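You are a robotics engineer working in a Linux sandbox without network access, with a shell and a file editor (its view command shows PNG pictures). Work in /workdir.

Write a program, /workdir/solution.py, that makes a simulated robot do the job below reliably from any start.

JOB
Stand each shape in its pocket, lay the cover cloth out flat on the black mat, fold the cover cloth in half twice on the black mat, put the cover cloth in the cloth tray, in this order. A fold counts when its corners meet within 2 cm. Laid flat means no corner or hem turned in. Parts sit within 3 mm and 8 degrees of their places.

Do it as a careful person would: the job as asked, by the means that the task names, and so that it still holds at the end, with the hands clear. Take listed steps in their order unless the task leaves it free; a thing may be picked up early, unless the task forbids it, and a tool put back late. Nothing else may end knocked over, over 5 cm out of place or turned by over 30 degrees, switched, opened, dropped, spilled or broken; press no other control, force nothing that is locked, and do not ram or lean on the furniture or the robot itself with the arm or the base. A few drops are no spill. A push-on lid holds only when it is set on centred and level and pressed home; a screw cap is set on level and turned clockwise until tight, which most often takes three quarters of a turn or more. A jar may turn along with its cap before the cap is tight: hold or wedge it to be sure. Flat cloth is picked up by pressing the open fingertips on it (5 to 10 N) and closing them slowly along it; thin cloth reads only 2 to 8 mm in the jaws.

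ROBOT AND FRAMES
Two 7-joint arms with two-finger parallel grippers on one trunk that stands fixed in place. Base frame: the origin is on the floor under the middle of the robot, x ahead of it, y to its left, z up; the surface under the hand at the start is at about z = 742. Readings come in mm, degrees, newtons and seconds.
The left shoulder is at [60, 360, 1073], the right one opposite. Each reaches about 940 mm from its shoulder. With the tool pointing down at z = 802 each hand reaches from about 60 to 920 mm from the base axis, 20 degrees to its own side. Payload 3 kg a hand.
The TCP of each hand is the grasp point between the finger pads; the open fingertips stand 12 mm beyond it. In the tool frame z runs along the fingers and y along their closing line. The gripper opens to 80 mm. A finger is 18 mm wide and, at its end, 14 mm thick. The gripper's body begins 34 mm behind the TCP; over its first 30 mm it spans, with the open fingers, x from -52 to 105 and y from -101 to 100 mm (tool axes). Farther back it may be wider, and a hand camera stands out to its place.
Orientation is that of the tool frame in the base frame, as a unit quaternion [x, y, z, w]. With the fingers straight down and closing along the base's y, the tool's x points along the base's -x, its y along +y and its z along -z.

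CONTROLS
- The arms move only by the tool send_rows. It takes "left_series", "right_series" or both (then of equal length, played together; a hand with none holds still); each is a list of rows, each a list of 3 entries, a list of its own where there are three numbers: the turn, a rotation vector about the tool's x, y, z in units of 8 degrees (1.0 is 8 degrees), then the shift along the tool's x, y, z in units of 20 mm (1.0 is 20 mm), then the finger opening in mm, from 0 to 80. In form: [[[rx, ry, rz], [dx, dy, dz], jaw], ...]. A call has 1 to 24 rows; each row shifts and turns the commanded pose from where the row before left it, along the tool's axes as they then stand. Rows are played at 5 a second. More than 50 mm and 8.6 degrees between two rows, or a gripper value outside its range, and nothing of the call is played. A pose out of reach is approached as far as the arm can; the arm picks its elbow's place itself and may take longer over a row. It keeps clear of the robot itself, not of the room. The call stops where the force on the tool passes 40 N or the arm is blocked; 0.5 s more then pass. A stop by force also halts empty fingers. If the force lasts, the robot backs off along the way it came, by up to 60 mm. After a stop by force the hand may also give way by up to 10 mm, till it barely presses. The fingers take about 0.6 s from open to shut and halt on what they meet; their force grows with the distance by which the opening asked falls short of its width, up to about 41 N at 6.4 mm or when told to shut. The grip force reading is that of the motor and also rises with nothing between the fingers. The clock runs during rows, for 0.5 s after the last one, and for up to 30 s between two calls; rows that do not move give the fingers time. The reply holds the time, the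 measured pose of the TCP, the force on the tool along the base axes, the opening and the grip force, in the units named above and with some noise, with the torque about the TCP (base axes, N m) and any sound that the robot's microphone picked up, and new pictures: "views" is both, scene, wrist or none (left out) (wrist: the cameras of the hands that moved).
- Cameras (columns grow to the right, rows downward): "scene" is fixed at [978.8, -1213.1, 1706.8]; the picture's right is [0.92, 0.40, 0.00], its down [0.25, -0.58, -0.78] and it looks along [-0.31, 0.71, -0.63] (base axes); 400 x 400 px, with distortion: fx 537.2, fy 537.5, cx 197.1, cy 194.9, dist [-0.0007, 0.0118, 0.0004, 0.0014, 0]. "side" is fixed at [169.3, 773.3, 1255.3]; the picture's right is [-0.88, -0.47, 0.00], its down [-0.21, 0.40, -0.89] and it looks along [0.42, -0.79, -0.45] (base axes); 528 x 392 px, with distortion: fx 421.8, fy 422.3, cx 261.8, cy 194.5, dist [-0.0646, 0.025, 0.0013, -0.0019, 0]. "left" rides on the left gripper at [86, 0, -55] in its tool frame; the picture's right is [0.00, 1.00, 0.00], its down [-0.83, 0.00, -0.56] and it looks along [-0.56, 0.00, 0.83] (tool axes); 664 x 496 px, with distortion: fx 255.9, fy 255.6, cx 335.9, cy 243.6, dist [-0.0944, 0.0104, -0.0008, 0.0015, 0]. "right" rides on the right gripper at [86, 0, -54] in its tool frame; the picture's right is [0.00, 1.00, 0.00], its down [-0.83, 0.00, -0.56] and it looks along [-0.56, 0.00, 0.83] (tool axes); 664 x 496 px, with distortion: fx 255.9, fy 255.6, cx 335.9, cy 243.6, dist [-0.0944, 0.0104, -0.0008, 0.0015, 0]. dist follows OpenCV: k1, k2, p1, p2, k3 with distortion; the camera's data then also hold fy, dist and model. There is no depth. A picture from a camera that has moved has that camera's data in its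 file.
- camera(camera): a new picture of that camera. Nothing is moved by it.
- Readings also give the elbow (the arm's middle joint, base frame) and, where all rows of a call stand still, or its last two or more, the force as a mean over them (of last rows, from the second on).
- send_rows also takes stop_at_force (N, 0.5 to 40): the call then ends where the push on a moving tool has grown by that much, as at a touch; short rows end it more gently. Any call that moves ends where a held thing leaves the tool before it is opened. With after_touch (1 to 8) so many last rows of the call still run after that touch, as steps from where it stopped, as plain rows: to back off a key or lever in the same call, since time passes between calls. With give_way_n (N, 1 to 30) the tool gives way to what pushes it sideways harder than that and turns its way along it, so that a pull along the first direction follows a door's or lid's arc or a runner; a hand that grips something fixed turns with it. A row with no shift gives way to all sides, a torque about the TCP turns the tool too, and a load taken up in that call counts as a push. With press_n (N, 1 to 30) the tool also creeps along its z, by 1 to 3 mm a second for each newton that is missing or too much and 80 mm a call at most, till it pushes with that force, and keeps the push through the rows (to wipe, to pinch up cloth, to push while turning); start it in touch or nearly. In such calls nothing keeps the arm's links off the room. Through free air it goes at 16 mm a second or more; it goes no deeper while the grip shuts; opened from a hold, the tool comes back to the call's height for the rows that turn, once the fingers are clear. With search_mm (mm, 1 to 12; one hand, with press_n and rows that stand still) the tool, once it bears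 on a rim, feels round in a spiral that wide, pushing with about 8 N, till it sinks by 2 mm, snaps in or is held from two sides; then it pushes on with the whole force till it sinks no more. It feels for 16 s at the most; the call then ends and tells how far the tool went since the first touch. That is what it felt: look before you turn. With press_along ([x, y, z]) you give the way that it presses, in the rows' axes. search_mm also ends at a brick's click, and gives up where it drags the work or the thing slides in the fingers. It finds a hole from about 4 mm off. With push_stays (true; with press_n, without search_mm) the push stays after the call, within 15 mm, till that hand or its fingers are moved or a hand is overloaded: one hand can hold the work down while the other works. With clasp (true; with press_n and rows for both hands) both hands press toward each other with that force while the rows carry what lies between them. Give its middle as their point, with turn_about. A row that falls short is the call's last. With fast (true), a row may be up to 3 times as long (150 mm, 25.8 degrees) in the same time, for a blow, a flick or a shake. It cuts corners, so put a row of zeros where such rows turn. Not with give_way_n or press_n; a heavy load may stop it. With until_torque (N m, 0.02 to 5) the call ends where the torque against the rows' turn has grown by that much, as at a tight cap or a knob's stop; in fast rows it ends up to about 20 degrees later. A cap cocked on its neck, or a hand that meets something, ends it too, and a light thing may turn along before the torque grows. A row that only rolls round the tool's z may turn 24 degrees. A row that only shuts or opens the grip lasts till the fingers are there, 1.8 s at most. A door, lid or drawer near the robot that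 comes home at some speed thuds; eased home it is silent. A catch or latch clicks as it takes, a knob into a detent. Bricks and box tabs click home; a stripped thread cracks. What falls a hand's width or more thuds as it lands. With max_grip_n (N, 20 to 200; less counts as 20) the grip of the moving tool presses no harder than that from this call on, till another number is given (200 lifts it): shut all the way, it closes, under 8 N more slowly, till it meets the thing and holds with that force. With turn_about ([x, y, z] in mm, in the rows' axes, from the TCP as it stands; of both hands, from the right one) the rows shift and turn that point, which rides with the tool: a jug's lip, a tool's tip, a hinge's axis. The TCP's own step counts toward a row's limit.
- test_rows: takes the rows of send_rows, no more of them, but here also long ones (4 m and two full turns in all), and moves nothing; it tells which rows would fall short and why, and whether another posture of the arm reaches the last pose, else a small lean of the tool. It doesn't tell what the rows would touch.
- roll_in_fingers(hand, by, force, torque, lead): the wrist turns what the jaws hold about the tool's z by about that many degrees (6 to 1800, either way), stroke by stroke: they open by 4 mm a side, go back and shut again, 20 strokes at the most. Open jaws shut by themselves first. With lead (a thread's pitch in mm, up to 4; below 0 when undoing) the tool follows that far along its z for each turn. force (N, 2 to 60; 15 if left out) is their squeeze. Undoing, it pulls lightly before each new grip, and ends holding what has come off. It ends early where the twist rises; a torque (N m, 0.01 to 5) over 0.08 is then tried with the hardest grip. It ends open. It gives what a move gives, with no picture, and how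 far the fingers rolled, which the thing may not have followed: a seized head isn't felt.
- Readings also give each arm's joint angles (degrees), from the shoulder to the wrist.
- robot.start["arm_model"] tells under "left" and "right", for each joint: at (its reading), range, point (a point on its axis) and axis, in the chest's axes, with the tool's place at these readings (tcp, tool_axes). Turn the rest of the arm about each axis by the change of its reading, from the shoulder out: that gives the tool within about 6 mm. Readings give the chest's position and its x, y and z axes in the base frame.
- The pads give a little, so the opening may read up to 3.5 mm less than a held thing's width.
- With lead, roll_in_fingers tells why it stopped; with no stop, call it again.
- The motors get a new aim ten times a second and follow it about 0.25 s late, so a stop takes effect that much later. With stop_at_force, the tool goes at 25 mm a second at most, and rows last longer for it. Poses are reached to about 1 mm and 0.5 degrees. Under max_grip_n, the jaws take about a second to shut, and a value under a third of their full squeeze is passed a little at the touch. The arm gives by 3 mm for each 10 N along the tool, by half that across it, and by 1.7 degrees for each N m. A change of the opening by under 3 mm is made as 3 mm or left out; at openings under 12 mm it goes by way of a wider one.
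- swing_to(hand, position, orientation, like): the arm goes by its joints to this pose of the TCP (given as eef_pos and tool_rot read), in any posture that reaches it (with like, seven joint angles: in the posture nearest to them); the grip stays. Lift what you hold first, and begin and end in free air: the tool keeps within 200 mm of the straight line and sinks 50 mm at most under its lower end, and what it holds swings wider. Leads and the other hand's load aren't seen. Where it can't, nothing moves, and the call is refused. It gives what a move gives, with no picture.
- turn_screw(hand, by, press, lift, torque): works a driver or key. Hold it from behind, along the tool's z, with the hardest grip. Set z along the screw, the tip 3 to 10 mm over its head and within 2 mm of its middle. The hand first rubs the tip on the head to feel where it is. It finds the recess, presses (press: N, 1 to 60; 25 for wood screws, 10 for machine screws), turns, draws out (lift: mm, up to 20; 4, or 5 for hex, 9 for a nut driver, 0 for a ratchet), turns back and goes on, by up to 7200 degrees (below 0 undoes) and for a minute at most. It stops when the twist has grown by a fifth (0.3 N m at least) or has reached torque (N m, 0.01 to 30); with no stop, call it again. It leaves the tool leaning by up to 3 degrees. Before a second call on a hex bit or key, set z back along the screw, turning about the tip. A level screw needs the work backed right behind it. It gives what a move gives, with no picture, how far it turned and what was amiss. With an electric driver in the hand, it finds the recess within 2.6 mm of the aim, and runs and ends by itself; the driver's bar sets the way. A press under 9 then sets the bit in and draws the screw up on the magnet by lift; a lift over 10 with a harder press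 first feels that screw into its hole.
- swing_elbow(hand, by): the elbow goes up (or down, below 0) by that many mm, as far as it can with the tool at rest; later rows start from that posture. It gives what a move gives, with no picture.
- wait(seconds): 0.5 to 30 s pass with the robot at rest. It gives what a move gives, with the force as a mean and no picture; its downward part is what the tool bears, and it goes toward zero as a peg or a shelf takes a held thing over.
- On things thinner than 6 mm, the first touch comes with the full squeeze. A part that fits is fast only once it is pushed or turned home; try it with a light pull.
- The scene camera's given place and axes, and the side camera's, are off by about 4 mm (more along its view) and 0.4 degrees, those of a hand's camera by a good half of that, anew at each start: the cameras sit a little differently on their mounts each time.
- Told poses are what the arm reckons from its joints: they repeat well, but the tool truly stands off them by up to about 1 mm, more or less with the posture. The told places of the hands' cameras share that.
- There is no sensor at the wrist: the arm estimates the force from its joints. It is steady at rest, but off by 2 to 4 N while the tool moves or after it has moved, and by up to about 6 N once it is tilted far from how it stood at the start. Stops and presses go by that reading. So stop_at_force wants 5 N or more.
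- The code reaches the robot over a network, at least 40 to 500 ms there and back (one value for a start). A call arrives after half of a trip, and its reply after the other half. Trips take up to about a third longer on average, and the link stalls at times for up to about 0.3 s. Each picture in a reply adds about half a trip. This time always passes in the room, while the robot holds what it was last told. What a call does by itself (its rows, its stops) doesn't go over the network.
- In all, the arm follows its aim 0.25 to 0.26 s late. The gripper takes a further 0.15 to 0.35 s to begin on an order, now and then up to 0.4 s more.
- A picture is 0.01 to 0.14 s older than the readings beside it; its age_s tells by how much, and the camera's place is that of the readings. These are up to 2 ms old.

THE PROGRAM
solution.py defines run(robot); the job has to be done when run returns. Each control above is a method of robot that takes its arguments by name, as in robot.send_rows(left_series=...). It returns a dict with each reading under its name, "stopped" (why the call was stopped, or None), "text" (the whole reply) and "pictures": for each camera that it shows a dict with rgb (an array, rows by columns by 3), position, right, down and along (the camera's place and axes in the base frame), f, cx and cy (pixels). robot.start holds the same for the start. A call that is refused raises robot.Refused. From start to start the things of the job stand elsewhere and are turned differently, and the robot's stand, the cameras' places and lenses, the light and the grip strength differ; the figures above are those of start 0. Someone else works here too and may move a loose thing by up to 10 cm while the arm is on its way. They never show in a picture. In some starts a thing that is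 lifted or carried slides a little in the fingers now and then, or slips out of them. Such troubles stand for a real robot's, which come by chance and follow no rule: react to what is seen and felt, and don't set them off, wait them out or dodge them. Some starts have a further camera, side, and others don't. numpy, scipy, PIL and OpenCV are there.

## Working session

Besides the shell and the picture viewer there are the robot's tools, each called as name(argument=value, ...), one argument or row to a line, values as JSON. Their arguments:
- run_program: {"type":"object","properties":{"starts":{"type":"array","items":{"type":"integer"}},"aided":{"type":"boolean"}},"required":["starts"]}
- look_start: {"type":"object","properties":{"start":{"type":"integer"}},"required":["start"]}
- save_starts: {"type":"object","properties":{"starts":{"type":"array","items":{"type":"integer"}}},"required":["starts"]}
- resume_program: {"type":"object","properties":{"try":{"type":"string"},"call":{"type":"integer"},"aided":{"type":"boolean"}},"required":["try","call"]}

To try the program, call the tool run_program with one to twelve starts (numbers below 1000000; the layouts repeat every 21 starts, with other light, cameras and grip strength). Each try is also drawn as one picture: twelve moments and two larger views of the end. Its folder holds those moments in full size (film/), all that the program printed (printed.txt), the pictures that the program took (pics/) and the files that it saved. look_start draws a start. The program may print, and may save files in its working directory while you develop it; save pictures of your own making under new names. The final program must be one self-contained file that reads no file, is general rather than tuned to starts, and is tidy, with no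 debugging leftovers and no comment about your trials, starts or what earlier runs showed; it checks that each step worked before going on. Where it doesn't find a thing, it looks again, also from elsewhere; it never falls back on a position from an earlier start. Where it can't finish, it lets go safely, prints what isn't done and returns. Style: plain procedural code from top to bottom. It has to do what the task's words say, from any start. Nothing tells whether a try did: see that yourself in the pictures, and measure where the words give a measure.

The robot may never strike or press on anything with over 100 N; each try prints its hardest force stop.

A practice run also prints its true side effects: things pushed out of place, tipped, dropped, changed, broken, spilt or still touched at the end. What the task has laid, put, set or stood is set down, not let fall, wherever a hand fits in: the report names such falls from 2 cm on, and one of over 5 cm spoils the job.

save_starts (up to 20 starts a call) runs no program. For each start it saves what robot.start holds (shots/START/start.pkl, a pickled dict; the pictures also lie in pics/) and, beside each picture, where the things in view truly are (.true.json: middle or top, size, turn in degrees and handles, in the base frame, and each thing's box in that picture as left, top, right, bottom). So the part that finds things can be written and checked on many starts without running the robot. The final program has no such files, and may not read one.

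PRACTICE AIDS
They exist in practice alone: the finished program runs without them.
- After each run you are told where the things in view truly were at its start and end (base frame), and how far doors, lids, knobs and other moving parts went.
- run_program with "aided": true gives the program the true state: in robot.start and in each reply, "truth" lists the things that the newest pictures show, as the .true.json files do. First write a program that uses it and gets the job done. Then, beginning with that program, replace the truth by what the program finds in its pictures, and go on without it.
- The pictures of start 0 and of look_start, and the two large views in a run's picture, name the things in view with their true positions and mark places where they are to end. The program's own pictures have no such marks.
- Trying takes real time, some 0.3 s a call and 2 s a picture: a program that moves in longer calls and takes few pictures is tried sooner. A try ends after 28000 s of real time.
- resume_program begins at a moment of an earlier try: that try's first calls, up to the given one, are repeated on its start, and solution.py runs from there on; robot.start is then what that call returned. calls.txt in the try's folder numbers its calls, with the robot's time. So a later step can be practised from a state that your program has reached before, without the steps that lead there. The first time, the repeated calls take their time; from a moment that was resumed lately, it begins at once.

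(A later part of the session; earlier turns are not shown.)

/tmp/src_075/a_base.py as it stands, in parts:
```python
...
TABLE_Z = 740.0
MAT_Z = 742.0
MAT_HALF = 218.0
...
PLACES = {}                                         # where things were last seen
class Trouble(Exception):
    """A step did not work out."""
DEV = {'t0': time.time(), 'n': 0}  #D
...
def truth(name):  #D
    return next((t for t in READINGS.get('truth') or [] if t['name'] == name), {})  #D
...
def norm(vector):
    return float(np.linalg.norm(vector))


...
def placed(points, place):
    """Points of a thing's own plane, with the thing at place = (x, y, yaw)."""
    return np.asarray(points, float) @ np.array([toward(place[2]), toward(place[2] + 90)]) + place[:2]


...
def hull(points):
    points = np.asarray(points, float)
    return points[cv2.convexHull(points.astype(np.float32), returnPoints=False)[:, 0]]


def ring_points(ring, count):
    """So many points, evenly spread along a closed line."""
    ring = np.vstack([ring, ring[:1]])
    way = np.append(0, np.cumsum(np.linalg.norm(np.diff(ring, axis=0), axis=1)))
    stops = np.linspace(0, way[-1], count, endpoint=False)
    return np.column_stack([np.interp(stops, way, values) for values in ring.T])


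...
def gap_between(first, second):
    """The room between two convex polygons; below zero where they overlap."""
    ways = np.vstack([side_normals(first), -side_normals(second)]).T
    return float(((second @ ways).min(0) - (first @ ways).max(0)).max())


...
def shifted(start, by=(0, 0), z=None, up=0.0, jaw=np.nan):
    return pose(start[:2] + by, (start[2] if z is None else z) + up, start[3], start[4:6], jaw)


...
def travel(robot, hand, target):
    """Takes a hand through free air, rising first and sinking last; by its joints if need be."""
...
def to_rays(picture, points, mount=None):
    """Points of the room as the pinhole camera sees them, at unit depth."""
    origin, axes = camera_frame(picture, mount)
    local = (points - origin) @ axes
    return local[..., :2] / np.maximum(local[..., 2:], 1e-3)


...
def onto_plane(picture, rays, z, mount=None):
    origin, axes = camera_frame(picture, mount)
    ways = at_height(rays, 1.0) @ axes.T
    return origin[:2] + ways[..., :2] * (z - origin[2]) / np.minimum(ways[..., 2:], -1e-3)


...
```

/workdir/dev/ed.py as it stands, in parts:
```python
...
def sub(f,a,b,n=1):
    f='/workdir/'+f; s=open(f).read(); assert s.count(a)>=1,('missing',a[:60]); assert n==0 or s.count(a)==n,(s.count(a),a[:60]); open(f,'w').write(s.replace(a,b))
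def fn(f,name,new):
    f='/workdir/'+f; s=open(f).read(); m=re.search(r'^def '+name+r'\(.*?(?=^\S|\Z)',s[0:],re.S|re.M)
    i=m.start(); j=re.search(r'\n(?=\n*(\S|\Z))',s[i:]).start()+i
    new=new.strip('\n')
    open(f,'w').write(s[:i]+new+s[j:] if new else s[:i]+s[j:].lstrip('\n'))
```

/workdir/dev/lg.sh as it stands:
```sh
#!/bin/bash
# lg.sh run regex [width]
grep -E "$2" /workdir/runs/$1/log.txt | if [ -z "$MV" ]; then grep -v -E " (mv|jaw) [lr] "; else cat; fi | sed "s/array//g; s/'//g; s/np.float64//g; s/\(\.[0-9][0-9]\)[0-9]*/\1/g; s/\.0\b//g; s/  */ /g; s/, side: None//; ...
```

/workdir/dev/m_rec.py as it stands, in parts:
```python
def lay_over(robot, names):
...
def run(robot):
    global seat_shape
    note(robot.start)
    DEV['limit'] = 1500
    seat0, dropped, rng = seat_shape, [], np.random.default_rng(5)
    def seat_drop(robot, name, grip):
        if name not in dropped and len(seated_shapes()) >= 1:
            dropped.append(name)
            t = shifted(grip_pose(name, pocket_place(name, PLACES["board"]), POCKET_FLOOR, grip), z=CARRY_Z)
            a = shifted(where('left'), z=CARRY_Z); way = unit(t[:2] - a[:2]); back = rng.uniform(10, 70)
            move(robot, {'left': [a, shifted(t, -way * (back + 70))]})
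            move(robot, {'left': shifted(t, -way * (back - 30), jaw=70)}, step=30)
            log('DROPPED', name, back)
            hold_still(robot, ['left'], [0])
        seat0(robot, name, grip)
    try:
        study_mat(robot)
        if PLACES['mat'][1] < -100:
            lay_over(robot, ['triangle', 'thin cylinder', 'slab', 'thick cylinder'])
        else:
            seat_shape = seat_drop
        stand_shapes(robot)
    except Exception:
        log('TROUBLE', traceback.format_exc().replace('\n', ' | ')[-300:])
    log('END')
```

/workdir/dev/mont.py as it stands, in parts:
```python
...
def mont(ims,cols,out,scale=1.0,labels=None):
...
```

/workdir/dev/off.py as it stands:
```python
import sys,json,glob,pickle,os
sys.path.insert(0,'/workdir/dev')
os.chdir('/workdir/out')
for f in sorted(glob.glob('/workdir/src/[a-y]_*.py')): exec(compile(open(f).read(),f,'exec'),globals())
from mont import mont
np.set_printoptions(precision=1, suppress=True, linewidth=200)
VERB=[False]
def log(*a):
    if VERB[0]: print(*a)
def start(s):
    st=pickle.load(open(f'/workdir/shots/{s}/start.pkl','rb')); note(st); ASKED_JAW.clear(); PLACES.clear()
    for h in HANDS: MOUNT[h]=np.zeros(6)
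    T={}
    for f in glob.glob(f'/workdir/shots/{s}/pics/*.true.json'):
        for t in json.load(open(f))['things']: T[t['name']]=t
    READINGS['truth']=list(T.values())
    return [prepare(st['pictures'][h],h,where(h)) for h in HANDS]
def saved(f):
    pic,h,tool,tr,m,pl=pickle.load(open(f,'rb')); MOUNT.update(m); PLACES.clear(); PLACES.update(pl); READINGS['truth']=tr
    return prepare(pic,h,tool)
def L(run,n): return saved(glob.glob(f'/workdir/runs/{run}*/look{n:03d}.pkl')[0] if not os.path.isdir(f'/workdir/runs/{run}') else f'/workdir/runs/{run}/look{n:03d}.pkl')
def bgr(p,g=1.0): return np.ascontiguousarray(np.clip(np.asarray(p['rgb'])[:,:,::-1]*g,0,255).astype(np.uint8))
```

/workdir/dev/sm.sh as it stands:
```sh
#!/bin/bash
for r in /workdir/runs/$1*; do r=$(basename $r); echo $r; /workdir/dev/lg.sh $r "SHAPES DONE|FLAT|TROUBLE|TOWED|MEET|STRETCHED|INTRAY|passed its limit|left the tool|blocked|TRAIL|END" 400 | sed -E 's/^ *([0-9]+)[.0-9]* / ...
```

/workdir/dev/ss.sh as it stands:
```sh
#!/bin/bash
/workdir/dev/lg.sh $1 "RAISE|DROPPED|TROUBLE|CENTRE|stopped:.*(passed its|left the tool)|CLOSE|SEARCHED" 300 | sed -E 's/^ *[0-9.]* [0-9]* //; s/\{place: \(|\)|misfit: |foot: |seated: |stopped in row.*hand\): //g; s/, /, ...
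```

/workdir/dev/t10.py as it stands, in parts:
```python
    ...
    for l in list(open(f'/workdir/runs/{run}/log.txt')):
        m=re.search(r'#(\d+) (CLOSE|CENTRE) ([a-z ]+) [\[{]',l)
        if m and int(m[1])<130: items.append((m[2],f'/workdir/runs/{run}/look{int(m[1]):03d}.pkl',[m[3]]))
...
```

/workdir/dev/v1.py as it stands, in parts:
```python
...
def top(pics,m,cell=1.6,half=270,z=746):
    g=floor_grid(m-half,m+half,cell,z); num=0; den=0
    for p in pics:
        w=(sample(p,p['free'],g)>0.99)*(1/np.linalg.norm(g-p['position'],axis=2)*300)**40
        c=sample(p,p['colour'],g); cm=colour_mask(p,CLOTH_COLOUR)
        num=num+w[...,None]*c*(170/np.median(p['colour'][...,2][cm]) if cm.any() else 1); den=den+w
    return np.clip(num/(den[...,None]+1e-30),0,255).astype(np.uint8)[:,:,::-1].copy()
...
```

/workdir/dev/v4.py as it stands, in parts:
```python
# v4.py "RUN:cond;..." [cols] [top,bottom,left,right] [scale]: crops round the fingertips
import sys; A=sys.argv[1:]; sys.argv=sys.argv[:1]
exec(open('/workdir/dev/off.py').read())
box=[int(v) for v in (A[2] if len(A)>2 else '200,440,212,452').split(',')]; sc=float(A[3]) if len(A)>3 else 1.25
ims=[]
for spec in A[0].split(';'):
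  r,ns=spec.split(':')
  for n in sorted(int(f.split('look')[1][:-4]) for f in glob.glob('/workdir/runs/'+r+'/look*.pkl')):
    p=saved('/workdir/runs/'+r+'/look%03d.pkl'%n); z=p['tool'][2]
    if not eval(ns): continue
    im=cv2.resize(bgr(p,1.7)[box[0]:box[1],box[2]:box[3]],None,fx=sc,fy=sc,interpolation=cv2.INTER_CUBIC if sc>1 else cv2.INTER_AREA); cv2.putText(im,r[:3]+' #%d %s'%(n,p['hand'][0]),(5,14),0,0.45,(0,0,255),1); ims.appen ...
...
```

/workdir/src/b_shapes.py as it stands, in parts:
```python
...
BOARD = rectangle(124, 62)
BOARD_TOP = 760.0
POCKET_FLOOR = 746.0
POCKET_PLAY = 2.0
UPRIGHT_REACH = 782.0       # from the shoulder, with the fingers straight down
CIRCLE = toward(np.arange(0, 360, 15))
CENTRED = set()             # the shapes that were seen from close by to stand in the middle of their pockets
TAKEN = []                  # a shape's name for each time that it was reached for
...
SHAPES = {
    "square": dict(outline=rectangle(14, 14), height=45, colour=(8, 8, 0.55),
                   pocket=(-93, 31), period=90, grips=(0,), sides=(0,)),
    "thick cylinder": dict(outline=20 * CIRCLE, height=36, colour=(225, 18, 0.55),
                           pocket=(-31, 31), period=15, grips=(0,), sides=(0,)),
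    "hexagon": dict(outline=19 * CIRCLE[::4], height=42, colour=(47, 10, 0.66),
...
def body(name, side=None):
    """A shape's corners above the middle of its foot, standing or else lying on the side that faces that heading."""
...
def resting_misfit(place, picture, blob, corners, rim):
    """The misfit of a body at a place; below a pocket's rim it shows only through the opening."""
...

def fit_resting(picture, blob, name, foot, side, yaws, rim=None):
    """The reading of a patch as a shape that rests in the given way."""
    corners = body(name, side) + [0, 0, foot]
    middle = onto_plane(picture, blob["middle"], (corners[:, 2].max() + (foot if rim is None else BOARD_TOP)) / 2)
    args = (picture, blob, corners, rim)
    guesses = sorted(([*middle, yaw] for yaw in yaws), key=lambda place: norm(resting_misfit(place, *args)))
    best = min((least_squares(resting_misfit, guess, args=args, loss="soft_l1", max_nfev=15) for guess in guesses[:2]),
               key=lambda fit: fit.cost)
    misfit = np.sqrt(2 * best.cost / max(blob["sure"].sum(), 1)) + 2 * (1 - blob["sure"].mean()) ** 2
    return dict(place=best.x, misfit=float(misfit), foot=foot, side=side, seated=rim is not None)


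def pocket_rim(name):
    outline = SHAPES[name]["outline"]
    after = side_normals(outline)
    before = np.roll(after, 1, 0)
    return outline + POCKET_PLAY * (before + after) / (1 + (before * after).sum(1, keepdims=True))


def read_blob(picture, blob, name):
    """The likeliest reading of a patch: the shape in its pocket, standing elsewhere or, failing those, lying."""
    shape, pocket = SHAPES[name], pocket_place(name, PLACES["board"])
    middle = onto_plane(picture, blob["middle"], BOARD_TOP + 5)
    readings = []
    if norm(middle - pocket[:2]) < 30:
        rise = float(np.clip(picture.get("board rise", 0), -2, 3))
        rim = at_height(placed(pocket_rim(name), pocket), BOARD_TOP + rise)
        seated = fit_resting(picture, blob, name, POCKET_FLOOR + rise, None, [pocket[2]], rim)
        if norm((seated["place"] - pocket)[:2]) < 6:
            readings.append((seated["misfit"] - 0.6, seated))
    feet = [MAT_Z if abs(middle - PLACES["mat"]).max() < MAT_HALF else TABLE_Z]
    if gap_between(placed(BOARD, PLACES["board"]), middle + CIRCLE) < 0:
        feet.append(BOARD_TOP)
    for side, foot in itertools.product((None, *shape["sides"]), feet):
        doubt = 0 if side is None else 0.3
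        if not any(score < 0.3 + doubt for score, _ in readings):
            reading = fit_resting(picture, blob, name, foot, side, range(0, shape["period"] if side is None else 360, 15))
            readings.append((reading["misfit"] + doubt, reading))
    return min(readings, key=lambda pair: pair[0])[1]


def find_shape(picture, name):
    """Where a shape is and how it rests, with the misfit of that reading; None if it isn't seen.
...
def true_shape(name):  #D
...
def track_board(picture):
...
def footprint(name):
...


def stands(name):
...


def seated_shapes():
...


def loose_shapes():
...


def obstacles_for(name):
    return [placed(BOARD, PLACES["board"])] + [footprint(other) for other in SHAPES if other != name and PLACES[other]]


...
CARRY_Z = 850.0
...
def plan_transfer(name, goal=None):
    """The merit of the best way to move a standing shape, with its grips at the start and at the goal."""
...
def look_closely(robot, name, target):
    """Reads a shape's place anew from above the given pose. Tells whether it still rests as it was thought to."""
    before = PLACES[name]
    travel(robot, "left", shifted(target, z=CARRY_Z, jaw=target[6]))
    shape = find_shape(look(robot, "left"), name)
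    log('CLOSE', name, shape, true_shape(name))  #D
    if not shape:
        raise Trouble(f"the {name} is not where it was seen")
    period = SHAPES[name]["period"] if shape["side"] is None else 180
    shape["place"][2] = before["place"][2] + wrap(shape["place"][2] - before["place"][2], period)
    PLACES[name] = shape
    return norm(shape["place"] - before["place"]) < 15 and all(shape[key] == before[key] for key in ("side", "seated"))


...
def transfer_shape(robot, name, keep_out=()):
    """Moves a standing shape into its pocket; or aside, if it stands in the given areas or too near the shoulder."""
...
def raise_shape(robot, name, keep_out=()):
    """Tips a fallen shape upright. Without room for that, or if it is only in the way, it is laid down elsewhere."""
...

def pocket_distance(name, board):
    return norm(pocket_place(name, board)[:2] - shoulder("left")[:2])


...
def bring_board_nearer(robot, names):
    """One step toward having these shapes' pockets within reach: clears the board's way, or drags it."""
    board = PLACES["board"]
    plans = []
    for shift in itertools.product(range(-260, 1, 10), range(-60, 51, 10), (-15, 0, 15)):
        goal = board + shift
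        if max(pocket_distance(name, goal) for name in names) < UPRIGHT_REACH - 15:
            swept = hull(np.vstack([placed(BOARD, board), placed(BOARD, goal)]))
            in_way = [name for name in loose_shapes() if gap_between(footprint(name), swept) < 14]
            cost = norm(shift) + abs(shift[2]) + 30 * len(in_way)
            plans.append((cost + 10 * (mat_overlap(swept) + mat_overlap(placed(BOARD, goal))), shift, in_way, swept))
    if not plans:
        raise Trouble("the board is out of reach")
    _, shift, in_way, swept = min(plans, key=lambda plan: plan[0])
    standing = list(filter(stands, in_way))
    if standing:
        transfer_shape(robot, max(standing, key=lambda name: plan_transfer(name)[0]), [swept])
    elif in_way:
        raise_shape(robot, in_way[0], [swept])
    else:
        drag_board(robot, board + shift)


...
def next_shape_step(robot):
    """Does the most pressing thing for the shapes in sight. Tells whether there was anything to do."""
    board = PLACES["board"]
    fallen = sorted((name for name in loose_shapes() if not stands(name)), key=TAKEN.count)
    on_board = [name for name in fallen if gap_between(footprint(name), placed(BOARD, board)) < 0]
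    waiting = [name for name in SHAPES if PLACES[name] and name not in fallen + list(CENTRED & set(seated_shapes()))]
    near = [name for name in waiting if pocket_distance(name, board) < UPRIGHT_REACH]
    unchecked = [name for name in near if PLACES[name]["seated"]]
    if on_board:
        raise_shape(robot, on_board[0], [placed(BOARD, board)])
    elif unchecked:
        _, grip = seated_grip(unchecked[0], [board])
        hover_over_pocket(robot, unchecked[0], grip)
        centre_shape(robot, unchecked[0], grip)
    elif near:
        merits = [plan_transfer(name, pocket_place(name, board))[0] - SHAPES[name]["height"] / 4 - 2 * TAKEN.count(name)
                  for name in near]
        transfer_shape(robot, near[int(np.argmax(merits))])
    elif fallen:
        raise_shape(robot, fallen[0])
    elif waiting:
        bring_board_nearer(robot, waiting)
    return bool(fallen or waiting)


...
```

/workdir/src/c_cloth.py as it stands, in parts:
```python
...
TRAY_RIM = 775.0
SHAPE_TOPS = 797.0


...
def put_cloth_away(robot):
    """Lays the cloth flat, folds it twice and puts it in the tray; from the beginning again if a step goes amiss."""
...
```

```bash
cd /workdir; cat > /tmp/e.py <<'EOF'
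import sys; sys.path.insert(0,'/workdir/dev')
from ed import *
f='src/b_shapes.py'
sub(f,'''    best = min((least_squares(resting_misfit, guess, args=args, loss="soft_l1", max_nfev=15) for guess in guesses[:2]),
               key=lambda fit: fit.cost)''','''    fits = [least_squares(resting_misfit, guess, args=args, loss="soft_l1", max_nfev=15)
            for guess in guesses[:2 if side is None else 5]]
    best = min(fits, key=lambda fit: fit.cost)''')
sub(f,'''def read_blob(picture, blob, name):''','''def footings(picture, blob, name):
    """The heights at which the shape that makes a patch might rest: on the table, the board or another shape."""
    low, high = (onto_plane(picture, blob["middle"], z) for z in (BOARD_TOP + 5, SHAPE_TOPS + 5))
    feet = [MAT_Z if abs(low - PLACES["mat"]).max() < MAT_HALF else TABLE_Z]
    if gap_between(placed(BOARD, PLACES["board"]), low + CIRCLE) < 8:
        feet.append(BOARD_TOP)
    if any(gap_between(outline, high + CIRCLE) < 5 for outline in obstacles_for(name)):
        feet += [SHAPE_TOPS - 15, SHAPE_TOPS - 5]
    return feet


def read_blob(picture, blob, name):''')
sub(f,'''    feet = [MAT_Z if abs(middle - PLACES["mat"]).max() < MAT_HALF else TABLE_Z]
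    if gap_between(placed(BOARD, PLACES["board"]), middle + CIRCLE) < 0:
        feet.append(BOARD_TOP)
    for side, foot in itertools.product((None, *shape["sides"]), feet):
        doubt = 0 if side is None else 0.3
''','''    for side, foot in itertools.product((None, *shape["sides"]), footings(picture, blob, name)):
        doubt = 0.3 * (side is not None) + 0.4 * (foot > BOARD_TOP)
''')
sub(f,"if other != name and PLACES[other]]","if other != name and PLACES.get(other)]")
sub(f,"POCKET_PLAY = 2.0\n","POCKET_PLAY = 2.0\nSHAPE_TOPS = 797.0\n")
sub('src/c_cloth.py',"SHAPE_TOPS = 797.0\n","")
sub(f,'''    travel(robot, "left", shifted(target, z=CARRY_Z, jaw=target[6]))
    shape = find''','''    travel(robot, "left", shifted(target, z=CARRY_Z + max(before["foot"] - BOARD_TOP, 0), jaw=target[6]))
    shape = find''')
sub(f,'''    on_board = [name for name in fallen if gap_between(footprint(name), placed(BOARD, board)) < 0]
''','''    on_top = [name for name in loose_shapes()
              if gap_between(footprint(name), placed(BOARD, board)) < -3 or PLACES[name]["foot"] > BOARD_TOP]
''')
sub(f,'''    if on_board:
        raise_shape(robot, on_board[0], [placed(BOARD, board)])
''','''    if on_top:
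        name = max(on_top, key=lambda name: PLACES[name]["foot"] - 5 * TAKEN.count(name))
        move_aside(robot, name, placed(BOARD, board))
''')
sub(f,'''def pocket_distance(name, board):''','''def move_aside(robot, name, area):
    if stands(name):
        transfer_shape(robot, name, [area])
    else:
        raise_shape(robot, name, [area])


def pocket_distance(name, board):''')
sub(f,'''    standing = list(filter(stands, in_way))
    if standing:
        transfer_shape(robot, max(standing, key=lambda name: plan_transfer(name)[0]), [swept])
    elif in_way:
        raise_shape(robot, in_way[0], [swept])
''','''    if in_way:
        move_aside(robot, max(in_way, key=lambda name: (stands(name), plan_transfer(name)[0])), swept)
''')
sub('dev/m_rec.py',"""        if PLACES['mat'][1] < -100:
            lay_over(robot, ['triangle', 'thin cylinder', 'slab', 'thick cylinder'])
""","""        if PLACES['mat'][0] > 660:
            t = next(t for t in robot.start['truth'] if t['name'] == 'shape board')
            PLACES['board'] = np.array([*t['centre'][:2], t['yaw']])
            DEV['limit'] = 2500
            global carry_to_tray, fold
            carry0, fold0 = carry_to_tray, fold
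            def carry_to_tray(robot, corners):
                carry0(robot, corners); DEV['again'] = 1
                raise Trouble('injected')
            def fold(robot, corners, doubled):
                if DEV.get('again'): raise TimeoutError
                return fold0(robot, corners, doubled)
            put_cloth_away(robot)
        if PLACES['mat'][1] < -100:
            lay_over(robot, ['triangle'])
""")
sub('dev/m_rec.py',"DEV['limit'] = 1500","DEV['limit'] = 1200")
sub('dev/m_rec.py',"len(seated_shapes()) >= 1","len(seated_shapes()) >= 2")
EOF
python3 /tmp/e.py; dev/build.sh dev/m_rec.py; python3 - <<'EOF'
import sys; sys.argv=sys.argv[:1]
exec(open('/workdir/dev/off.py').read())
print(find_shape(L('076_start18',195),'triangle'))
for n in (57,59,71): 
    p=L('076_start17',n); t=time.time(); print(n,[(k,find_shape(p,k)) for k in ('slab','oval')], round(time.time()-t,1))
# regression on surveys and close looks
bad=0;cnt=0;t=time.time()
for r in ('073_start13','073_start7','075_start16','075_start6','057_start0'):
    ls=[int(l.split('#')[1].split()[0]) for l in open(f'/workdir/runs/{r}/log.txt') if ' BOARD (' in l]
    for n in ls[:2]+ls[-1:]:
        p=L(r,n); tb=truth('shape board')
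        if not tb: continue
        PLACES['board']=np.array([*tb['centre'][:2],tb['yaw']])
        for k in SHAPES:
            f=PLACES[k]=find_shape(p,k); tr=true_shape(k)
            if f and tr[0] and f['misfit']<1.6:
                cnt+=1
                if norm(f['place'][:2]-tr[0][:2])>6 or f['foot']>750: bad+=1; print(r,n,k,f,tr)
print(cnt,bad,time.time()-t)
EOF
```

```text
1828 solution.py
{'place': array([600.1, 134.8,  11.3]), 'misfit': 1.7558902471892983, 'foot': 740.0, 'side': None, 'seated': False}
57 [('slab', {'place': array([698.7, 326.9,  81.2]), 'misfit': 0.3720626821317645, 'foot': 792.0, 'side': None, 'seated': False}), ('oval', None)] 0.3
59 [('slab', {'place': array([703.6, 325.4,  80.6]), 'misfit': 0.44378718769986986, 'foot': 792.0, 'side': None, 'seated': False}), ('oval', {'place': array([709.9, 328.1,  76.1]), 'misfit': 0.6755786989443093, 'foot': 760.0, 'side': None, 'seated': False})] 0.4
71 [('slab', {'place': array([698.2, 324.9,  81.9]), 'misfit': 1.1452019072940947, 'foot': 792.0, 'side': None, 'seated': False}), ('oval', {'place': array([710. , 329.2,  78.4]), 'misfit': 0.8420132719868711, 'foot': 760.0, 'side': None, 'seated': False})] 0.6
075_start16 18 oval {'place': array([547.8, 429.5,  27.6]), 'misfit': 1.302750740646293, 'foot': 740.0, 'side': None, 'seated': False} [[545.0, 416.0, 759.0], -58.0, 0, [740.0, 778.0]]
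075_start16 20 square {'place': array([373.8, 255.8,  35.6]), 'misfit': 1.2201302980218864, 'foot': 740.0, 'side': None, 'seated': False} [[300.0, 334.0, 762.0], -48.0, 0, [740.0, 785.0]]
93 2 7.444212436676025
```

```bash
cd /workdir; cat > /tmp/e.py <<'EOF'
import sys; sys.path.insert(0,'/workdir/dev')
from ed import *
f='src/b_shapes.py'
fn(f,'fit_resting','''
def fit_resting(picture, blob, name, foot, side, yaws, rim=None):
    """The reading of a patch as a shape that rests in the given way."""
    corners = body(name, side) + [0, 0, foot]
    z = (corners[:, 2].max() + (foot if rim is None else BOARD_TOP)) / 2
    middle = onto_plane(picture, blob["middle"], z)
    guesses = []
    for yaw in yaws:
        rays = to_rays(picture, np.column_stack([placed(corners[:, :2], (*middle, yaw)), corners[:, 2]]))
        guesses.append([*(2 * middle - onto_plane(picture, ring_points(hull(rays), 24).mean(0), z)), yaw])
    args = (picture, blob, corners, rim)
    guesses.sort(key=lambda place: norm(resting_misfit(place, *args)))
    fits = [least_squares(resting_misfit, guess, args=args, loss="soft_l1", max_nfev=15)
            for guess in guesses[:2 if side is None else 4]]
    best = min(fits, key=lambda fit: fit.cost)
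    misfit = np.sqrt(2 * best.cost / max(blob["sure"].sum(), 1)) + 2 * (1 - blob["sure"].mean()) ** 2
    return dict(place=best.x, misfit=float(misfit), foot=foot, side=side, seated=rim is not None)
''')
EOF
cp src/b_shapes.py /tmp/b_old.py; python3 /tmp/e.py; dev/build.sh dev/m_rec.py; python3 - <<'EOF'
import sys; sys.argv=sys.argv[:1]
exec(open('/workdir/dev/off.py').read())
for n in (195,217,270,274): print(find_shape(L('076_start18',n),'triangle'))
new=fit_resting
import re
src=open('/tmp/b_old.py').read(); exec(src[src.index('def fit_resting'):src.index('def pocket_rim')]); old=fit_resting
cnt=0
for r in ('073_start13','073_start7','075_start16','075_start6','057_start0','057_start16'):
    for l in open(f'/workdir/runs/{r}/log.txt'):
        m=re.search(r'#(\d+) (CLOSE|CENTRE) ([a-z ]+) ',l)
        if not m or int(m[1])>200: continue
        p=L(r,int(m[1])); 
        if m[2]=='CENTRE': track_board(p)
        fit_resting=old; a=find_shape(p,m[3]); fit_resting=new; b=find_shape(p,m[3]); cnt+=1
        if norm((a['place']-b['place'])[:2])>0.3 or abs(a['misfit']-b['misfit'])>0.05 or b['foot']>750: print(r,m[1],m[3],a,b)
print(cnt)
EOF
```

```text
1833 solution.py
{'place': array([594.8, 129.7, 311.9]), 'misfit': 0.3989048919427562, 'foot': 740.0, 'side': 270, 'seated': False}
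{'place': array([594.7, 129.7, 131.7]), 'misfit': 0.36838642288961126, 'foot': 740.0, 'side': 270, 'seated': False}
{'place': array([539.3, 127.1, 270.1]), 'misfit': 0.28791051198988443, 'foot': 740.0, 'side': 270, 'seated': False}
{'place': array([539.3, 127. , 269.8]), 'misfit': 0.44337735281988877, 'foot': 740.0, 'side': 270, 'seated': False}
075_start16 147 slab {'place': array([601.1, 286. , 185.6]), 'misfit': 0.9955748503525386, 'foot': 744.5209312875398, 'side': None, 'seated': True} {'place': array([601.2, 286. ,   5.6]), 'misfit': 0.787639151782808, 'foot': 760.0, 'side': None, 'seated': False}
057_start0 58 diamond {'place': array([469.4,   5.9, 160.5]), 'misfit': 2.082653321373409, 'foot': 742.0, 'side': None, 'seated': False} {'place': array([470.3,   6.9, 160.3]), 'misfit': 2.0893804973202044, 'foot': 742.0, 'side': None, 'seated': False}
057_start0 93 diamond {'place': array([464.4,   0.7, 106.1]), 'misfit': 1.3026017478616219, 'foot': 742.0, 'side': None, 'seated': False} {'place': array([464. ,   0.6, 105. ]), 'misfit': 1.3037693411014466, 'foot': 742.0, 'side': None, 'seated': False}
126
```

```bash
cd /workdir; cat > /tmp/e.py <<'EOF'
import sys; sys.path.insert(0,'/workdir/dev')
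from ed import *
f='src/b_shapes.py'
sub(f,'''    guesses = []
    for yaw in yaws:
        rays =''','''    guesses = [[*middle, yaws[0]]]
    for yaw in yaws:
        rays =''')
EOF
python3 /tmp/e.py; dev/build.sh dev/m_rec.py; python3 - <<'EOF'
import sys; sys.argv=sys.argv[:1]
exec(open('/workdir/dev/off.py').read())
p=L('075_start16',147); track_board(p); print(find_shape(p,'slab'), p.get('age_s'))
EOF
```

```text
1833 solution.py
{'place': array([601.2, 286. ,   5.6]), 'misfit': 0.7876391517836216, 'foot': 760.0, 'side': None, 'seated': False} 0.034
```

run_program(
  starts=[9,18,17],
  aided=true,
)

```text
start 9: the program ran to its end; ended at 744 s after 435 calls; force stops 0; side effects: cover cloth is still touched; picture: runs/077_start9/film.png
truly, at the start (base frame, mm): shape board middle [791.0, 302.0, 750.0], turned 121.0 degrees; square prism middle [570.0, 311.0, 762.0], turned 44.0 degrees; thick cylinder middle [508.0, 276.0, 758.0], turned -99.0 degrees; hexagonal prism middle [573.0, 213.0, 761.0], turned 175.0 degrees; triangular prism middle [495.0, 375.0, 760.0], turned 155.0 degrees; thin cylinder middle [636.0, 219.0, 765.0], turned -152.0 degrees; flat slab middle [487.0, 205.0, 758.0], turned -113.0 degrees; diamond prism middle [555.0, 457.0, 760.0], turned 86.0 degrees; oval prism middle [597.0, 374.0, 759.0], turned -108.0 degrees; cover cloth middle [673.0, -42.0, 763.0], its own corners [[542.0, -13.0, 752.0], [644.0, -115.0, 743.0], [698.0, -39.0, 797.0], [692.0, 82.0, 743.0]], 28% lying open; black mat top [680.0, -70.0, 742.0], turned -90.0 degrees; cloth tray top [708.0, -458.0, 744.0], turned -81.0 degrees; cloth tray middle [708.0, -458.0, 757.0], turned -81.0 degrees
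truly, at the end (base frame, mm): shape board middle [791.0, 302.0, 750.0], turned 121.0 degrees; square prism middle [570.0, 311.0, 762.0], turned 44.0 degrees; thick cylinder middle [508.0, 276.0, 758.0], turned -99.0 degrees; hexagonal prism middle [573.0, 213.0, 761.0], turned 175.0 degrees; triangular prism middle [495.0, 375.0, 760.0], turned 155.0 degrees; thin cylinder middle [636.0, 219.0, 765.0], turned -152.0 degrees; flat slab middle [487.0, 205.0, 758.0], turned -113.0 degrees; diamond prism middle [555.0, 457.0, 760.0], turned 86.0 degrees; oval prism middle [597.0, 374.0, 759.0], turned -108.0 degrees; cover cloth middle [788.0, -36.0, 763.0], its own corners [[841.0, -67.0, 789.0], [815.0, -177.0, 760.0], [735.0, 75.0, 744.0], [745.0, 62.0, 743.0]], 22% lying open; black mat top [680.0, -70.0, 742.0], turned -90.0 degrees; cloth tray top [708.0, -458.0, 744.0], turned -81.0 degrees; cloth tray middle [708.0, -458.0, 757.0], turned -81.0 degrees
Starting over with the cloth: the fold is not neat
Starting over with the cloth: the corners do not meet

start 18: the program ran to its end; ended at 418 s after 203 calls; force stops 0; side effects: none; picture: runs/077_start18/film.png
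truly, at the start (base frame, mm): shape board middle [677.0, 302.0, 750.0], turned -61.0 degrees; square prism middle [501.0, 356.0, 762.0], turned -21.0 degrees; thick cylinder middle [421.0, 153.0, 758.0], turned 143.0 degrees; hexagonal prism middle [498.0, 144.0, 761.0], turned -143.0 degrees; triangular prism middle [397.0, 304.0, 760.0], turned -10.0 degrees; thin cylinder middle [460.0, 233.0, 765.0], turned -103.0 degrees; flat slab middle [402.0, 409.0, 758.0], turned 84.0 degrees; diamond prism middle [398.0, 233.0, 760.0], turned -127.0 degrees; oval prism middle [463.0, 298.0, 759.0], turned -176.0 degrees; cover cloth middle [592.0, -175.0, 762.0], its own corners [[482.0, -107.0, 750.0], [526.0, -240.0, 743.0], [588.0, -206.0, 789.0], [663.0, -82.0, 743.0]], 28% lying open; black mat top [580.0, -120.0, 742.0], turned -90.0 degrees; cloth tray top [618.0, -526.0, 744.0], turned -100.0 degrees
truly, at the end (base frame, mm): shape board middle [676.0, 302.0, 750.0], turned -61.0 degrees; square prism middle [658.0, 397.0, 768.0], turned -61.0 degrees; thick cylinder middle [688.0, 343.0, 764.0], turned 166.0 degrees; hexagonal prism middle [719.0, 289.0, 767.0], turned -61.0 degrees; triangular prism middle [747.0, 230.0, 766.0], turned 0.0 degrees; thin cylinder middle [604.0, 367.0, 771.0], turned -87.0 degrees; flat slab middle [635.0, 313.0, 764.0], turned 119.0 degrees; diamond prism middle [664.0, 259.0, 766.0], turned -61.0 degrees; oval prism middle [694.0, 204.0, 765.0], turned -65.0 degrees; cover cloth middle [592.0, -175.0, 762.0], its own corners [[482.0, -107.0, 750.0], [526.0, -240.0, 743.0], [588.0, -206.0, 789.0], [663.0, -82.0, 743.0]], 28% lying open; black mat top [580.0, -120.0, 742.0], turned -90.0 degrees; cloth tray top [618.0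, -526.0, 744.0], turned -100.0 degrees; cloth tray middle [618.0, -526.0, 757.0], turned -100.0 degrees
Looking again: the fingers closed on nothing
Looking again: the slab had to be put down again

start 17: the program ran to its end; ended at 539 s after 264 calls; force stops 0; side effects: none; picture: runs/077_start17/film.png
truly, at the start (base frame, mm): shape board middle [736.0, 289.0, 750.0], turned 81.0 degrees; square prism middle [586.0, 406.0, 762.0], turned -16.0 degrees; thick cylinder middle [524.0, 351.0, 758.0], turned -20.0 degrees; hexagonal prism middle [599.0, 221.0, 761.0], turned 59.0 degrees; triangular prism middle [514.0, 462.0, 760.0], turned 13.0 degrees; thin cylinder middle [598.0, 358.0, 765.0], turned -172.0 degrees; flat slab middle [576.0, 474.0, 758.0], turned -167.0 degrees; diamond prism middle [508.0, 265.0, 760.0], turned -114.0 degrees; oval prism middle [528.0, 199.0, 759.0], turned 39.0 degrees; cover cloth middle [625.0, -83.0, 763.0], its own corners [[554.0, 23.0, 743.0], [542.0, -123.0, 743.0], [654.0, -129.0, 804.0], [714.0, -27.0, 744.0]], 28% lying open; black mat top [630.0, -70.0, 742.0], turned -90.0 degrees; cloth tray top [679.0, -461.0, 744.0], turned -95.0 degrees; cloth tray middle [679.0, -461.0, 757.0], turned -95.0 degrees
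truly, at the end (base frame, mm): shape board middle [732.0, 285.0, 750.0], turned 82.0 degrees; square prism middle [689.0, 197.0, 768.0], turned -7.0 degrees; thick cylinder middle [698.0, 259.0, 764.0], turned -41.0 degrees; hexagonal prism middle [706.0, 321.0, 767.0], turned 22.0 degrees; triangular prism middle [719.0, 386.0, 766.0], turned -38.0 degrees; thin cylinder middle [750.0, 189.0, 771.0], turned -175.0 degrees; flat slab middle [759.0, 251.0, 764.0], turned -98.0 degrees; diamond prism middle [766.0, 311.0, 766.0], turned -98.0 degrees; oval prism middle [776.0, 373.0, 765.0], turned 78.0 degrees; cover cloth middle [625.0, -83.0, 763.0], its own corners [[554.0, 23.0, 743.0], [542.0, -123.0, 743.0], [654.0, -129.0, 804.0], [714.0, -27.0, 744.0]], 28% lying open; black mat top [630.0, -70.0, 742.0], turned -90.0 degrees; cloth tray top [679.0, -461.0, 744.0], turned -95.0 degrees; cloth tray middle [679.0, -461.0, 757.0], turned -95.0 degrees
Looking again: the slab is not rightly in the fingers
Looking again: the diamond is not rightly in the fingers
Looking again: the triangle is not rightly in the fingers
Looking again: the fingers closed on nothing
Looking again: the thin cylinder is not rightly in the fingers
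Looking again: the square is not rightly in the fingers
Looking again: the hexagon is not rightly in the fingers
```

```bash
cd /workdir; dev/sm.sh 077_start9; dev/ss.sh 077_start18 | grep -v "CLOSE [^t]\|CENTRE [^t]" | tail -14; dev/ss.sh 077_start17 | head -50
```

```text
077_start9

35 53 #24 F  [262 201 180. 136] 34 239 S242
72 240 #45 F  [313 335 216 340] 29 622 S341
104 380 #65 FLAT? draw [291 369 267 365] 25 [130 22. ]
126 423 #77 FLAT? draw [379 372 369 358] 25 [5 2]
126 423 #77 F  [379 372 369 358] 25 968 S345
158 533 #97 F  [323 360 323 368] 13 845 S340
195 670 #117 FLAT? draw [284 361. 291 374] 8 [123 -2]
214 713 #129 FLAT? draw [372. 366 376 368] 11 [5 0]
214 713 #129 F  [372. 366 376 368] 11 980
247 813 #146 F 374  [185 375 187 367] 11
262 845 #152 TOWED 0, 753)
270 869 #157 TOWED 0, 754)
275 878 #163 F 187  [372 187 375 183] 7
319 1046 #185 F 187  [199 192. 184 188] 15
319 1046 #185 TROUBLE the fold is not neat
339 1068 #199 F  [199 191 184 188] 14 257 S153
369 1229 #219 F  [211. 209 159 174. ] 43 241 S143
401 1343 #239 F  [194 182. 174 260] 32 258 S289
436 1481 #259 F  [375 163 268 270] 42 428 S297
472 1585 #279 F  [336 364 313 361. ] 9 841 S352
505 1675 #299 FLAT? draw [287 368 285 369] 11 [123 -3]
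525 1714 #311 FLAT? draw [373 369 370 367] 12 [ 7 -1]
525 1714 #311 F  [373 369 370 367] 12 976
554 1805 #328 F 374  [185 380 188 369] 6
568 1834 #334 TOWED 0, 753)
577 1858 #339 TOWED 0, 753)
582 1867 #345 F 187  [375 186 376 184] 4
628 2059 #367 F 187  [192 197 184 184] 11
635 2066 #370 MEET 27 [535 64. ] [522 40] (25, [[20, 13, -5], [12, 23, -1], [14, 17, -5]])
635 2066 #370 TROUBLE the corners do not meet
653 2089 #383 F  [192 197 184 184] 11 254 S159
685 2231 #403 F  [193 179 222 191] 61 244 S137
717 2378 #423 F  [184 150 149 222] 21 205 S186
743 2502 #435 TROUBLE eries, **options))["stopped"]: | ~~~~^^^^^^^^^^^^^^^^^^^^^^^^^^^^^^^^^^^^^^ | File "solution.py", line 166, in note | if time.ti
743 2502 #435 END
#64 SEARCHED slab [ 0.5 1.4 10 0. 0.5 0.3]
#71 TROUBLE the slab had to be put down again
#103 SEARCHED oval [ 1.7 0.5 -0.6 0.3 0. -0.1]
#116 SEARCHED hexagon [-1.1 0.2 -0.5 0.1 -0.3 0.3]
#121 CLOSE thick c [505,202,4.4],0.41,740,False} [[505,202,758],141,0,[740,776]]
#131 CENTRE thick c [-0.8 -0.4 0. ] 1.14 true [ -0.1 -1.1 2. 0. 746 ]
#153 SEARCHED slab [ 0.3 -0.6 3.3 0.5 -0.3 0.2]
#158 CLOSE thin c [460,232,-2.1],0.29,740,False} [[460,233,765],-103,0,[740,790]]
#168 CENTRE thin c [ 0.2 -1.4 0. ] 0.20 true [ 0.2 -1.3 4. 0. 746 ]
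#168 RAISE triangle 270 0
#170 CLOSE triangle [596,137,310],0.39,740,side: 270,False} [[600,133,756],41,90,[740,773]]
#189 CLOSE triangle [545,128,80],0.48,740,False} [[549,117,760],20,180,[740,780]]
#191 CLOSE triangle [545,128,79 ],0.45,740,False} [[549,117,760],20,180,[740,780]]
#201 CENTRE triangle [-1.2 -0.4 -0.2] 1.22 true [ -1.2 -11 -59 180 746 ]
#22 CLOSE thick c [524,351,-4.6],0.35,740,False} [[524,351,758],-20,0,[740,776]]
#30 SEARCHED thick c [-0. 0. 5.3 0.1 -0.2 -0.2]
#33 CENTRE thick c [0.2 0.8 0. ] 0.30 true [ 0.5 0.8 -3. 0. 746 ]
#35 CLOSE oval [528,199,41],0.67,740,False} [[528,199,759],39,0,[740,778]]
#43 SEARCHED oval [-1.1 -0.7 5.2 0.2 -0.1 0.1]
#46 CENTRE oval [-0.5 0.4 -4.2] 0.30 true [ -1.2 1. -4. 0. 746 ]
#48 CLOSE slab [576,474,12],0.34,740,False} [[576,474,758],-167,0,[740,776]]
#53 DROPPED slab 58
#55 TROUBLE the slab is not rightly in the fingers
#61 CLOSE slab [692,340,81],0.20,760,False} [[691,339,778],-99,0,[760,796]]
#71 CLOSE slab [524,344,80],0.32,740,False} [[524,344,758],-99,0,[740,776]]
#73 CLOSE diamond [509,265,66],0.32,740,False} [[508,265,760],-114,0,[740,780]]
#78 DROPPED diamond 58
#80 TROUBLE the diamond is not rightly in the fingers
#86 CLOSE diamond [683,301 ,82 ],0.29,760,False} [[683,300,780],-98,0,[760,800]]
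#96 CLOSE diamond [524,269,81],0.29,740,False} [[524,268,760],-98,0,[740,780]]
#98 CLOSE triangle [516 ,458 ,14],0.42,740,False} [[515,456,760],13,0,[740,780]]
#103 DROPPED triangle 40
#105 TROUBLE the triangle is not rightly in the fingers
#111 CLOSE hexagon [600 ,221,59],0.36,740,False} [[599,221,761],59,0,[740,782]]
#114 TROUBLE the fingers closed on nothing
#120 CLOSE triangle [642,411,79],0.40,740,False} [[641,410,760],-40,0,[740,780]]
#128 SEARCHED triangle [-8.3 -1.7 4.4 1.3 1. -0.9]
#131 CENTRE triangle [-2. 0.5 0.1] 0.19 true [ -2.6 0.3 0. 0. 746 ]
#138 CENTRE triangle [ 0.7 0.6 -0. ] 0.21 true [ 0.4 0.3 0. 0. 746 ]
#140 CLOSE thin c [598,358,-4.8],0.30,740,False} [[598,358,765],-172,0,[740,790]]
#145 DROPPED thin c 27
#147 TROUBLE the thin c is not rightly in the fingers
#153 CLOSE thin c [698,250 ,16],0.26,782,False} [[698,249,807],-175,0,[782,832]]
#163 CLOSE thin c [600,298,0.6],0.30,740,False} [[600,298,765],-176,0,[740,790]]
#165 CLOSE square [586,407,73],0.35,740,False} [[586,406,762],-16,0,[740,785]]
#170 DROPPED square 13
#172 TROUBLE the square is not rightly in the fingers
#178 CLOSE hexagon [533 ,198,-4.3],0.33,740,False} [[532,198,761],56,0,[740,782]]
#183 DROPPED hexagon 33
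#185 TROUBLE the hexagon is not rightly in the fingers
#191 CLOSE slab [524,344,81],0.33,740,False} [[524,344,758],-99,0,[740,776]]
#201 CENTRE slab [-0.3 0.9 0.1] 0.19 true [ 0.6 1. 0. 0. 746 ]
#203 CLOSE diamond [524,269,82 ],0.29,740,False} [[524,268,760],-98,0,[740,780]]
#211 SEARCHED diamond [-2.5 -3.1 4.8 0.1 0.7 0.3]
#214 CENTRE diamond [-1. -0.2 0.1] 0.15 true [ -1. -0.4 0. 0. 746 ]
#216 CLOSE hexagon [625,270,20],0.48,740,False} [[625,269,761],20,0,[740,782]]
#226 CENTRE hexagon [ 0.3 0.5 -0.4] 0.24 true [ 0.4 1. 0. 0. 746 ]
#228 CLOSE thin c [600,298,6.3],0.30,740,False} [[600,298,765],-176,0,[740,790]]
#238 CENTRE thin c [0. 0.2 0. ] 0.19 true [ 0.2 0.4 -2. 0. 746 ]
#238 RAISE square 180 -20
#240 CLOSE square [609,163,163],0.35,740,side: 0,False} [[607,162,755],72,91,[740,770]]
#250 CLOSE square [512,174,20],0.31,740,False} [[512,174,762],20,0,[740,785]]
#252 CLOSE square [512,174,20],0.27,740,False} [[512,174,762],20,0,[740,785]]
#262 CENTRE square [0.4 0.3 1.1] 0.12 true [ 0.6 -0.2 1. 0. 746 ]
```

```bash
cd /workdir; cat > dev/f2.sh <<'EOF'
#!/bin/bash
# f2.sh RUN : truth through each second fold
awk '/TOWED/{n++; if(n%2==0) on=1} on&&/VIEW|PINCHED|GATHERED|HANG|MEET|TROUBLE/{print} /MEET|TROUBLE/{on=0}' /workdir/runs/$1/log.txt | sed -E 's/^ *[0-9.]* *[0-9]* //; s/, /,/g; s/\.0\b//g' | cut -c1-130
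EOF
chmod +x dev/f2.sh; for r in 077_start9 075_start6; do dev/f2.sh $r; done; python3 dev/v4.py "077_start9:(164<n<175 or 346<n<357 or n==370);075_start6:n==359" 4 "0,496,0,664" 0.55; python3 - <<'EOF'
import sys; sys.argv=sys.argv[:1]
exec(open('/workdir/dev/v1.py').read())
ims=[]
for r,n in (('077_start9',129),('077_start9',163),('077_start9',185),('077_start9',311),('077_start9',345),('077_start9',367),('075_start6',356),('074_start13',48)):
    pics=[L(r,k) for k in (n-4,n-3,n-1,n) if os.path.exists(f'/workdir/runs/{r}/look{k:03d}.pkl')]
    c=np.array(truth('cover cloth')['centre'][:2]); h,cell=(220,1.25) if truth('cover cloth')['lies_open']>0.4 else (132,0.75)
    im=top(pics,c,cell,h)
    px=lambda q:tuple(int(v) for v in ((np.array(q[:2])-(c-h))/cell)[::-1])
    for k in truth('cover cloth').get('own_corners',[]): cv2.circle(im,px(k),2,(0,0,255),1)
    ims.append(im[::-1,::-1].copy())
mont(ims,4,'m1.png')
EOF
```

```text
#163 VIEW ([[494,50,749],[495,48,743],[866,51,743],[859,54,743]],0.51,754)
#168 PINCHED [2.6] ([[497,35,750],[498,34,743],[867,38,743],[859,42,743]],0.48,759)
#171 GATHERED ([[513,50,749],[514,48,743],[850,52,743],[842,55,743]],0.46,769)
#173 PINCHED [2.9,2.6] ([[524,56,750],[517,50,743],[849,52,743],[829,62,743]],0.45,773)
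#175 HANG ([[401,65,792],[406,47,770],[412,49,767],[413,63,792]],0.06,971) [-0.5,-0.9,1.6]
#185 VIEW ([[539,64,751],[523,50,743],[527,51,743],[548,63,743]],0.27,771)
#185 TROUBLE the fold is not neat
#345 VIEW ([[868,51,743],[862,58,747],[495,49,745],[501,47,743]],0.5,753)
#350 PINCHED [2.6] ([[868,37,743],[863,45,747],[496,32,746],[503,31,743]],0.48,762)
#353 GATHERED ([[853,49,743],[846,57,746],[514,48,746],[520,45,743]],0.45,769)
#355 PINCHED [12.5,2.6] ([[850,50,743],[839,59,744],[518,50,747],[522,47,743]],0.45,774)
#357 HANG ([[407,42,767],[414,59,787],[408,61,784],[409,56,786]],0.06,971) [-0.6,-1.3,1.8]
#367 VIEW ([[523,41,748],[543,54,743],[535,64,747],[537,58,743]],0.26,759)
#370 MEET 27.186841463821548 [535.6  64. ] [522.1  40.4] (25,[[20,13,-5],[12,23,-1],[14,17,-5]])
#334 VIEW ([[913,-42,743],[546,-51,748],[542,-51,743],[912,-41,743]],0.51,752)
#339 PINCHED [2.6] ([[914,-58,743],[548,-67,748],[543,-68,743],[913,-57,743]],0.48,759)
#342 GATHERED ([[897,-45,744],[566,-50,748],[561,-51,743],[897,-44,743]],0.46,765)
#344 PINCHED [3.8,2.6] ([[880,-33,744],[579,-40,748],[573,-40,743],[880,-32,743]],0.43,774)
#346 HANG ([[469,-34,789],[451,-35,791],[462,-33,785],[463,-36,785]],0.05,971) [1.5,-1.6,-0.6]
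#356 VIEW ([[603,-32,743],[599,-28,749],[597,-27,745],[600,-32,744]],0.26,758)
#359 MEET 3.726202515256007 [600.7 -26.7] [597.5 -28.4] (8,[[-4,4,6],[-6,5,2],[-3,0,1]])
```

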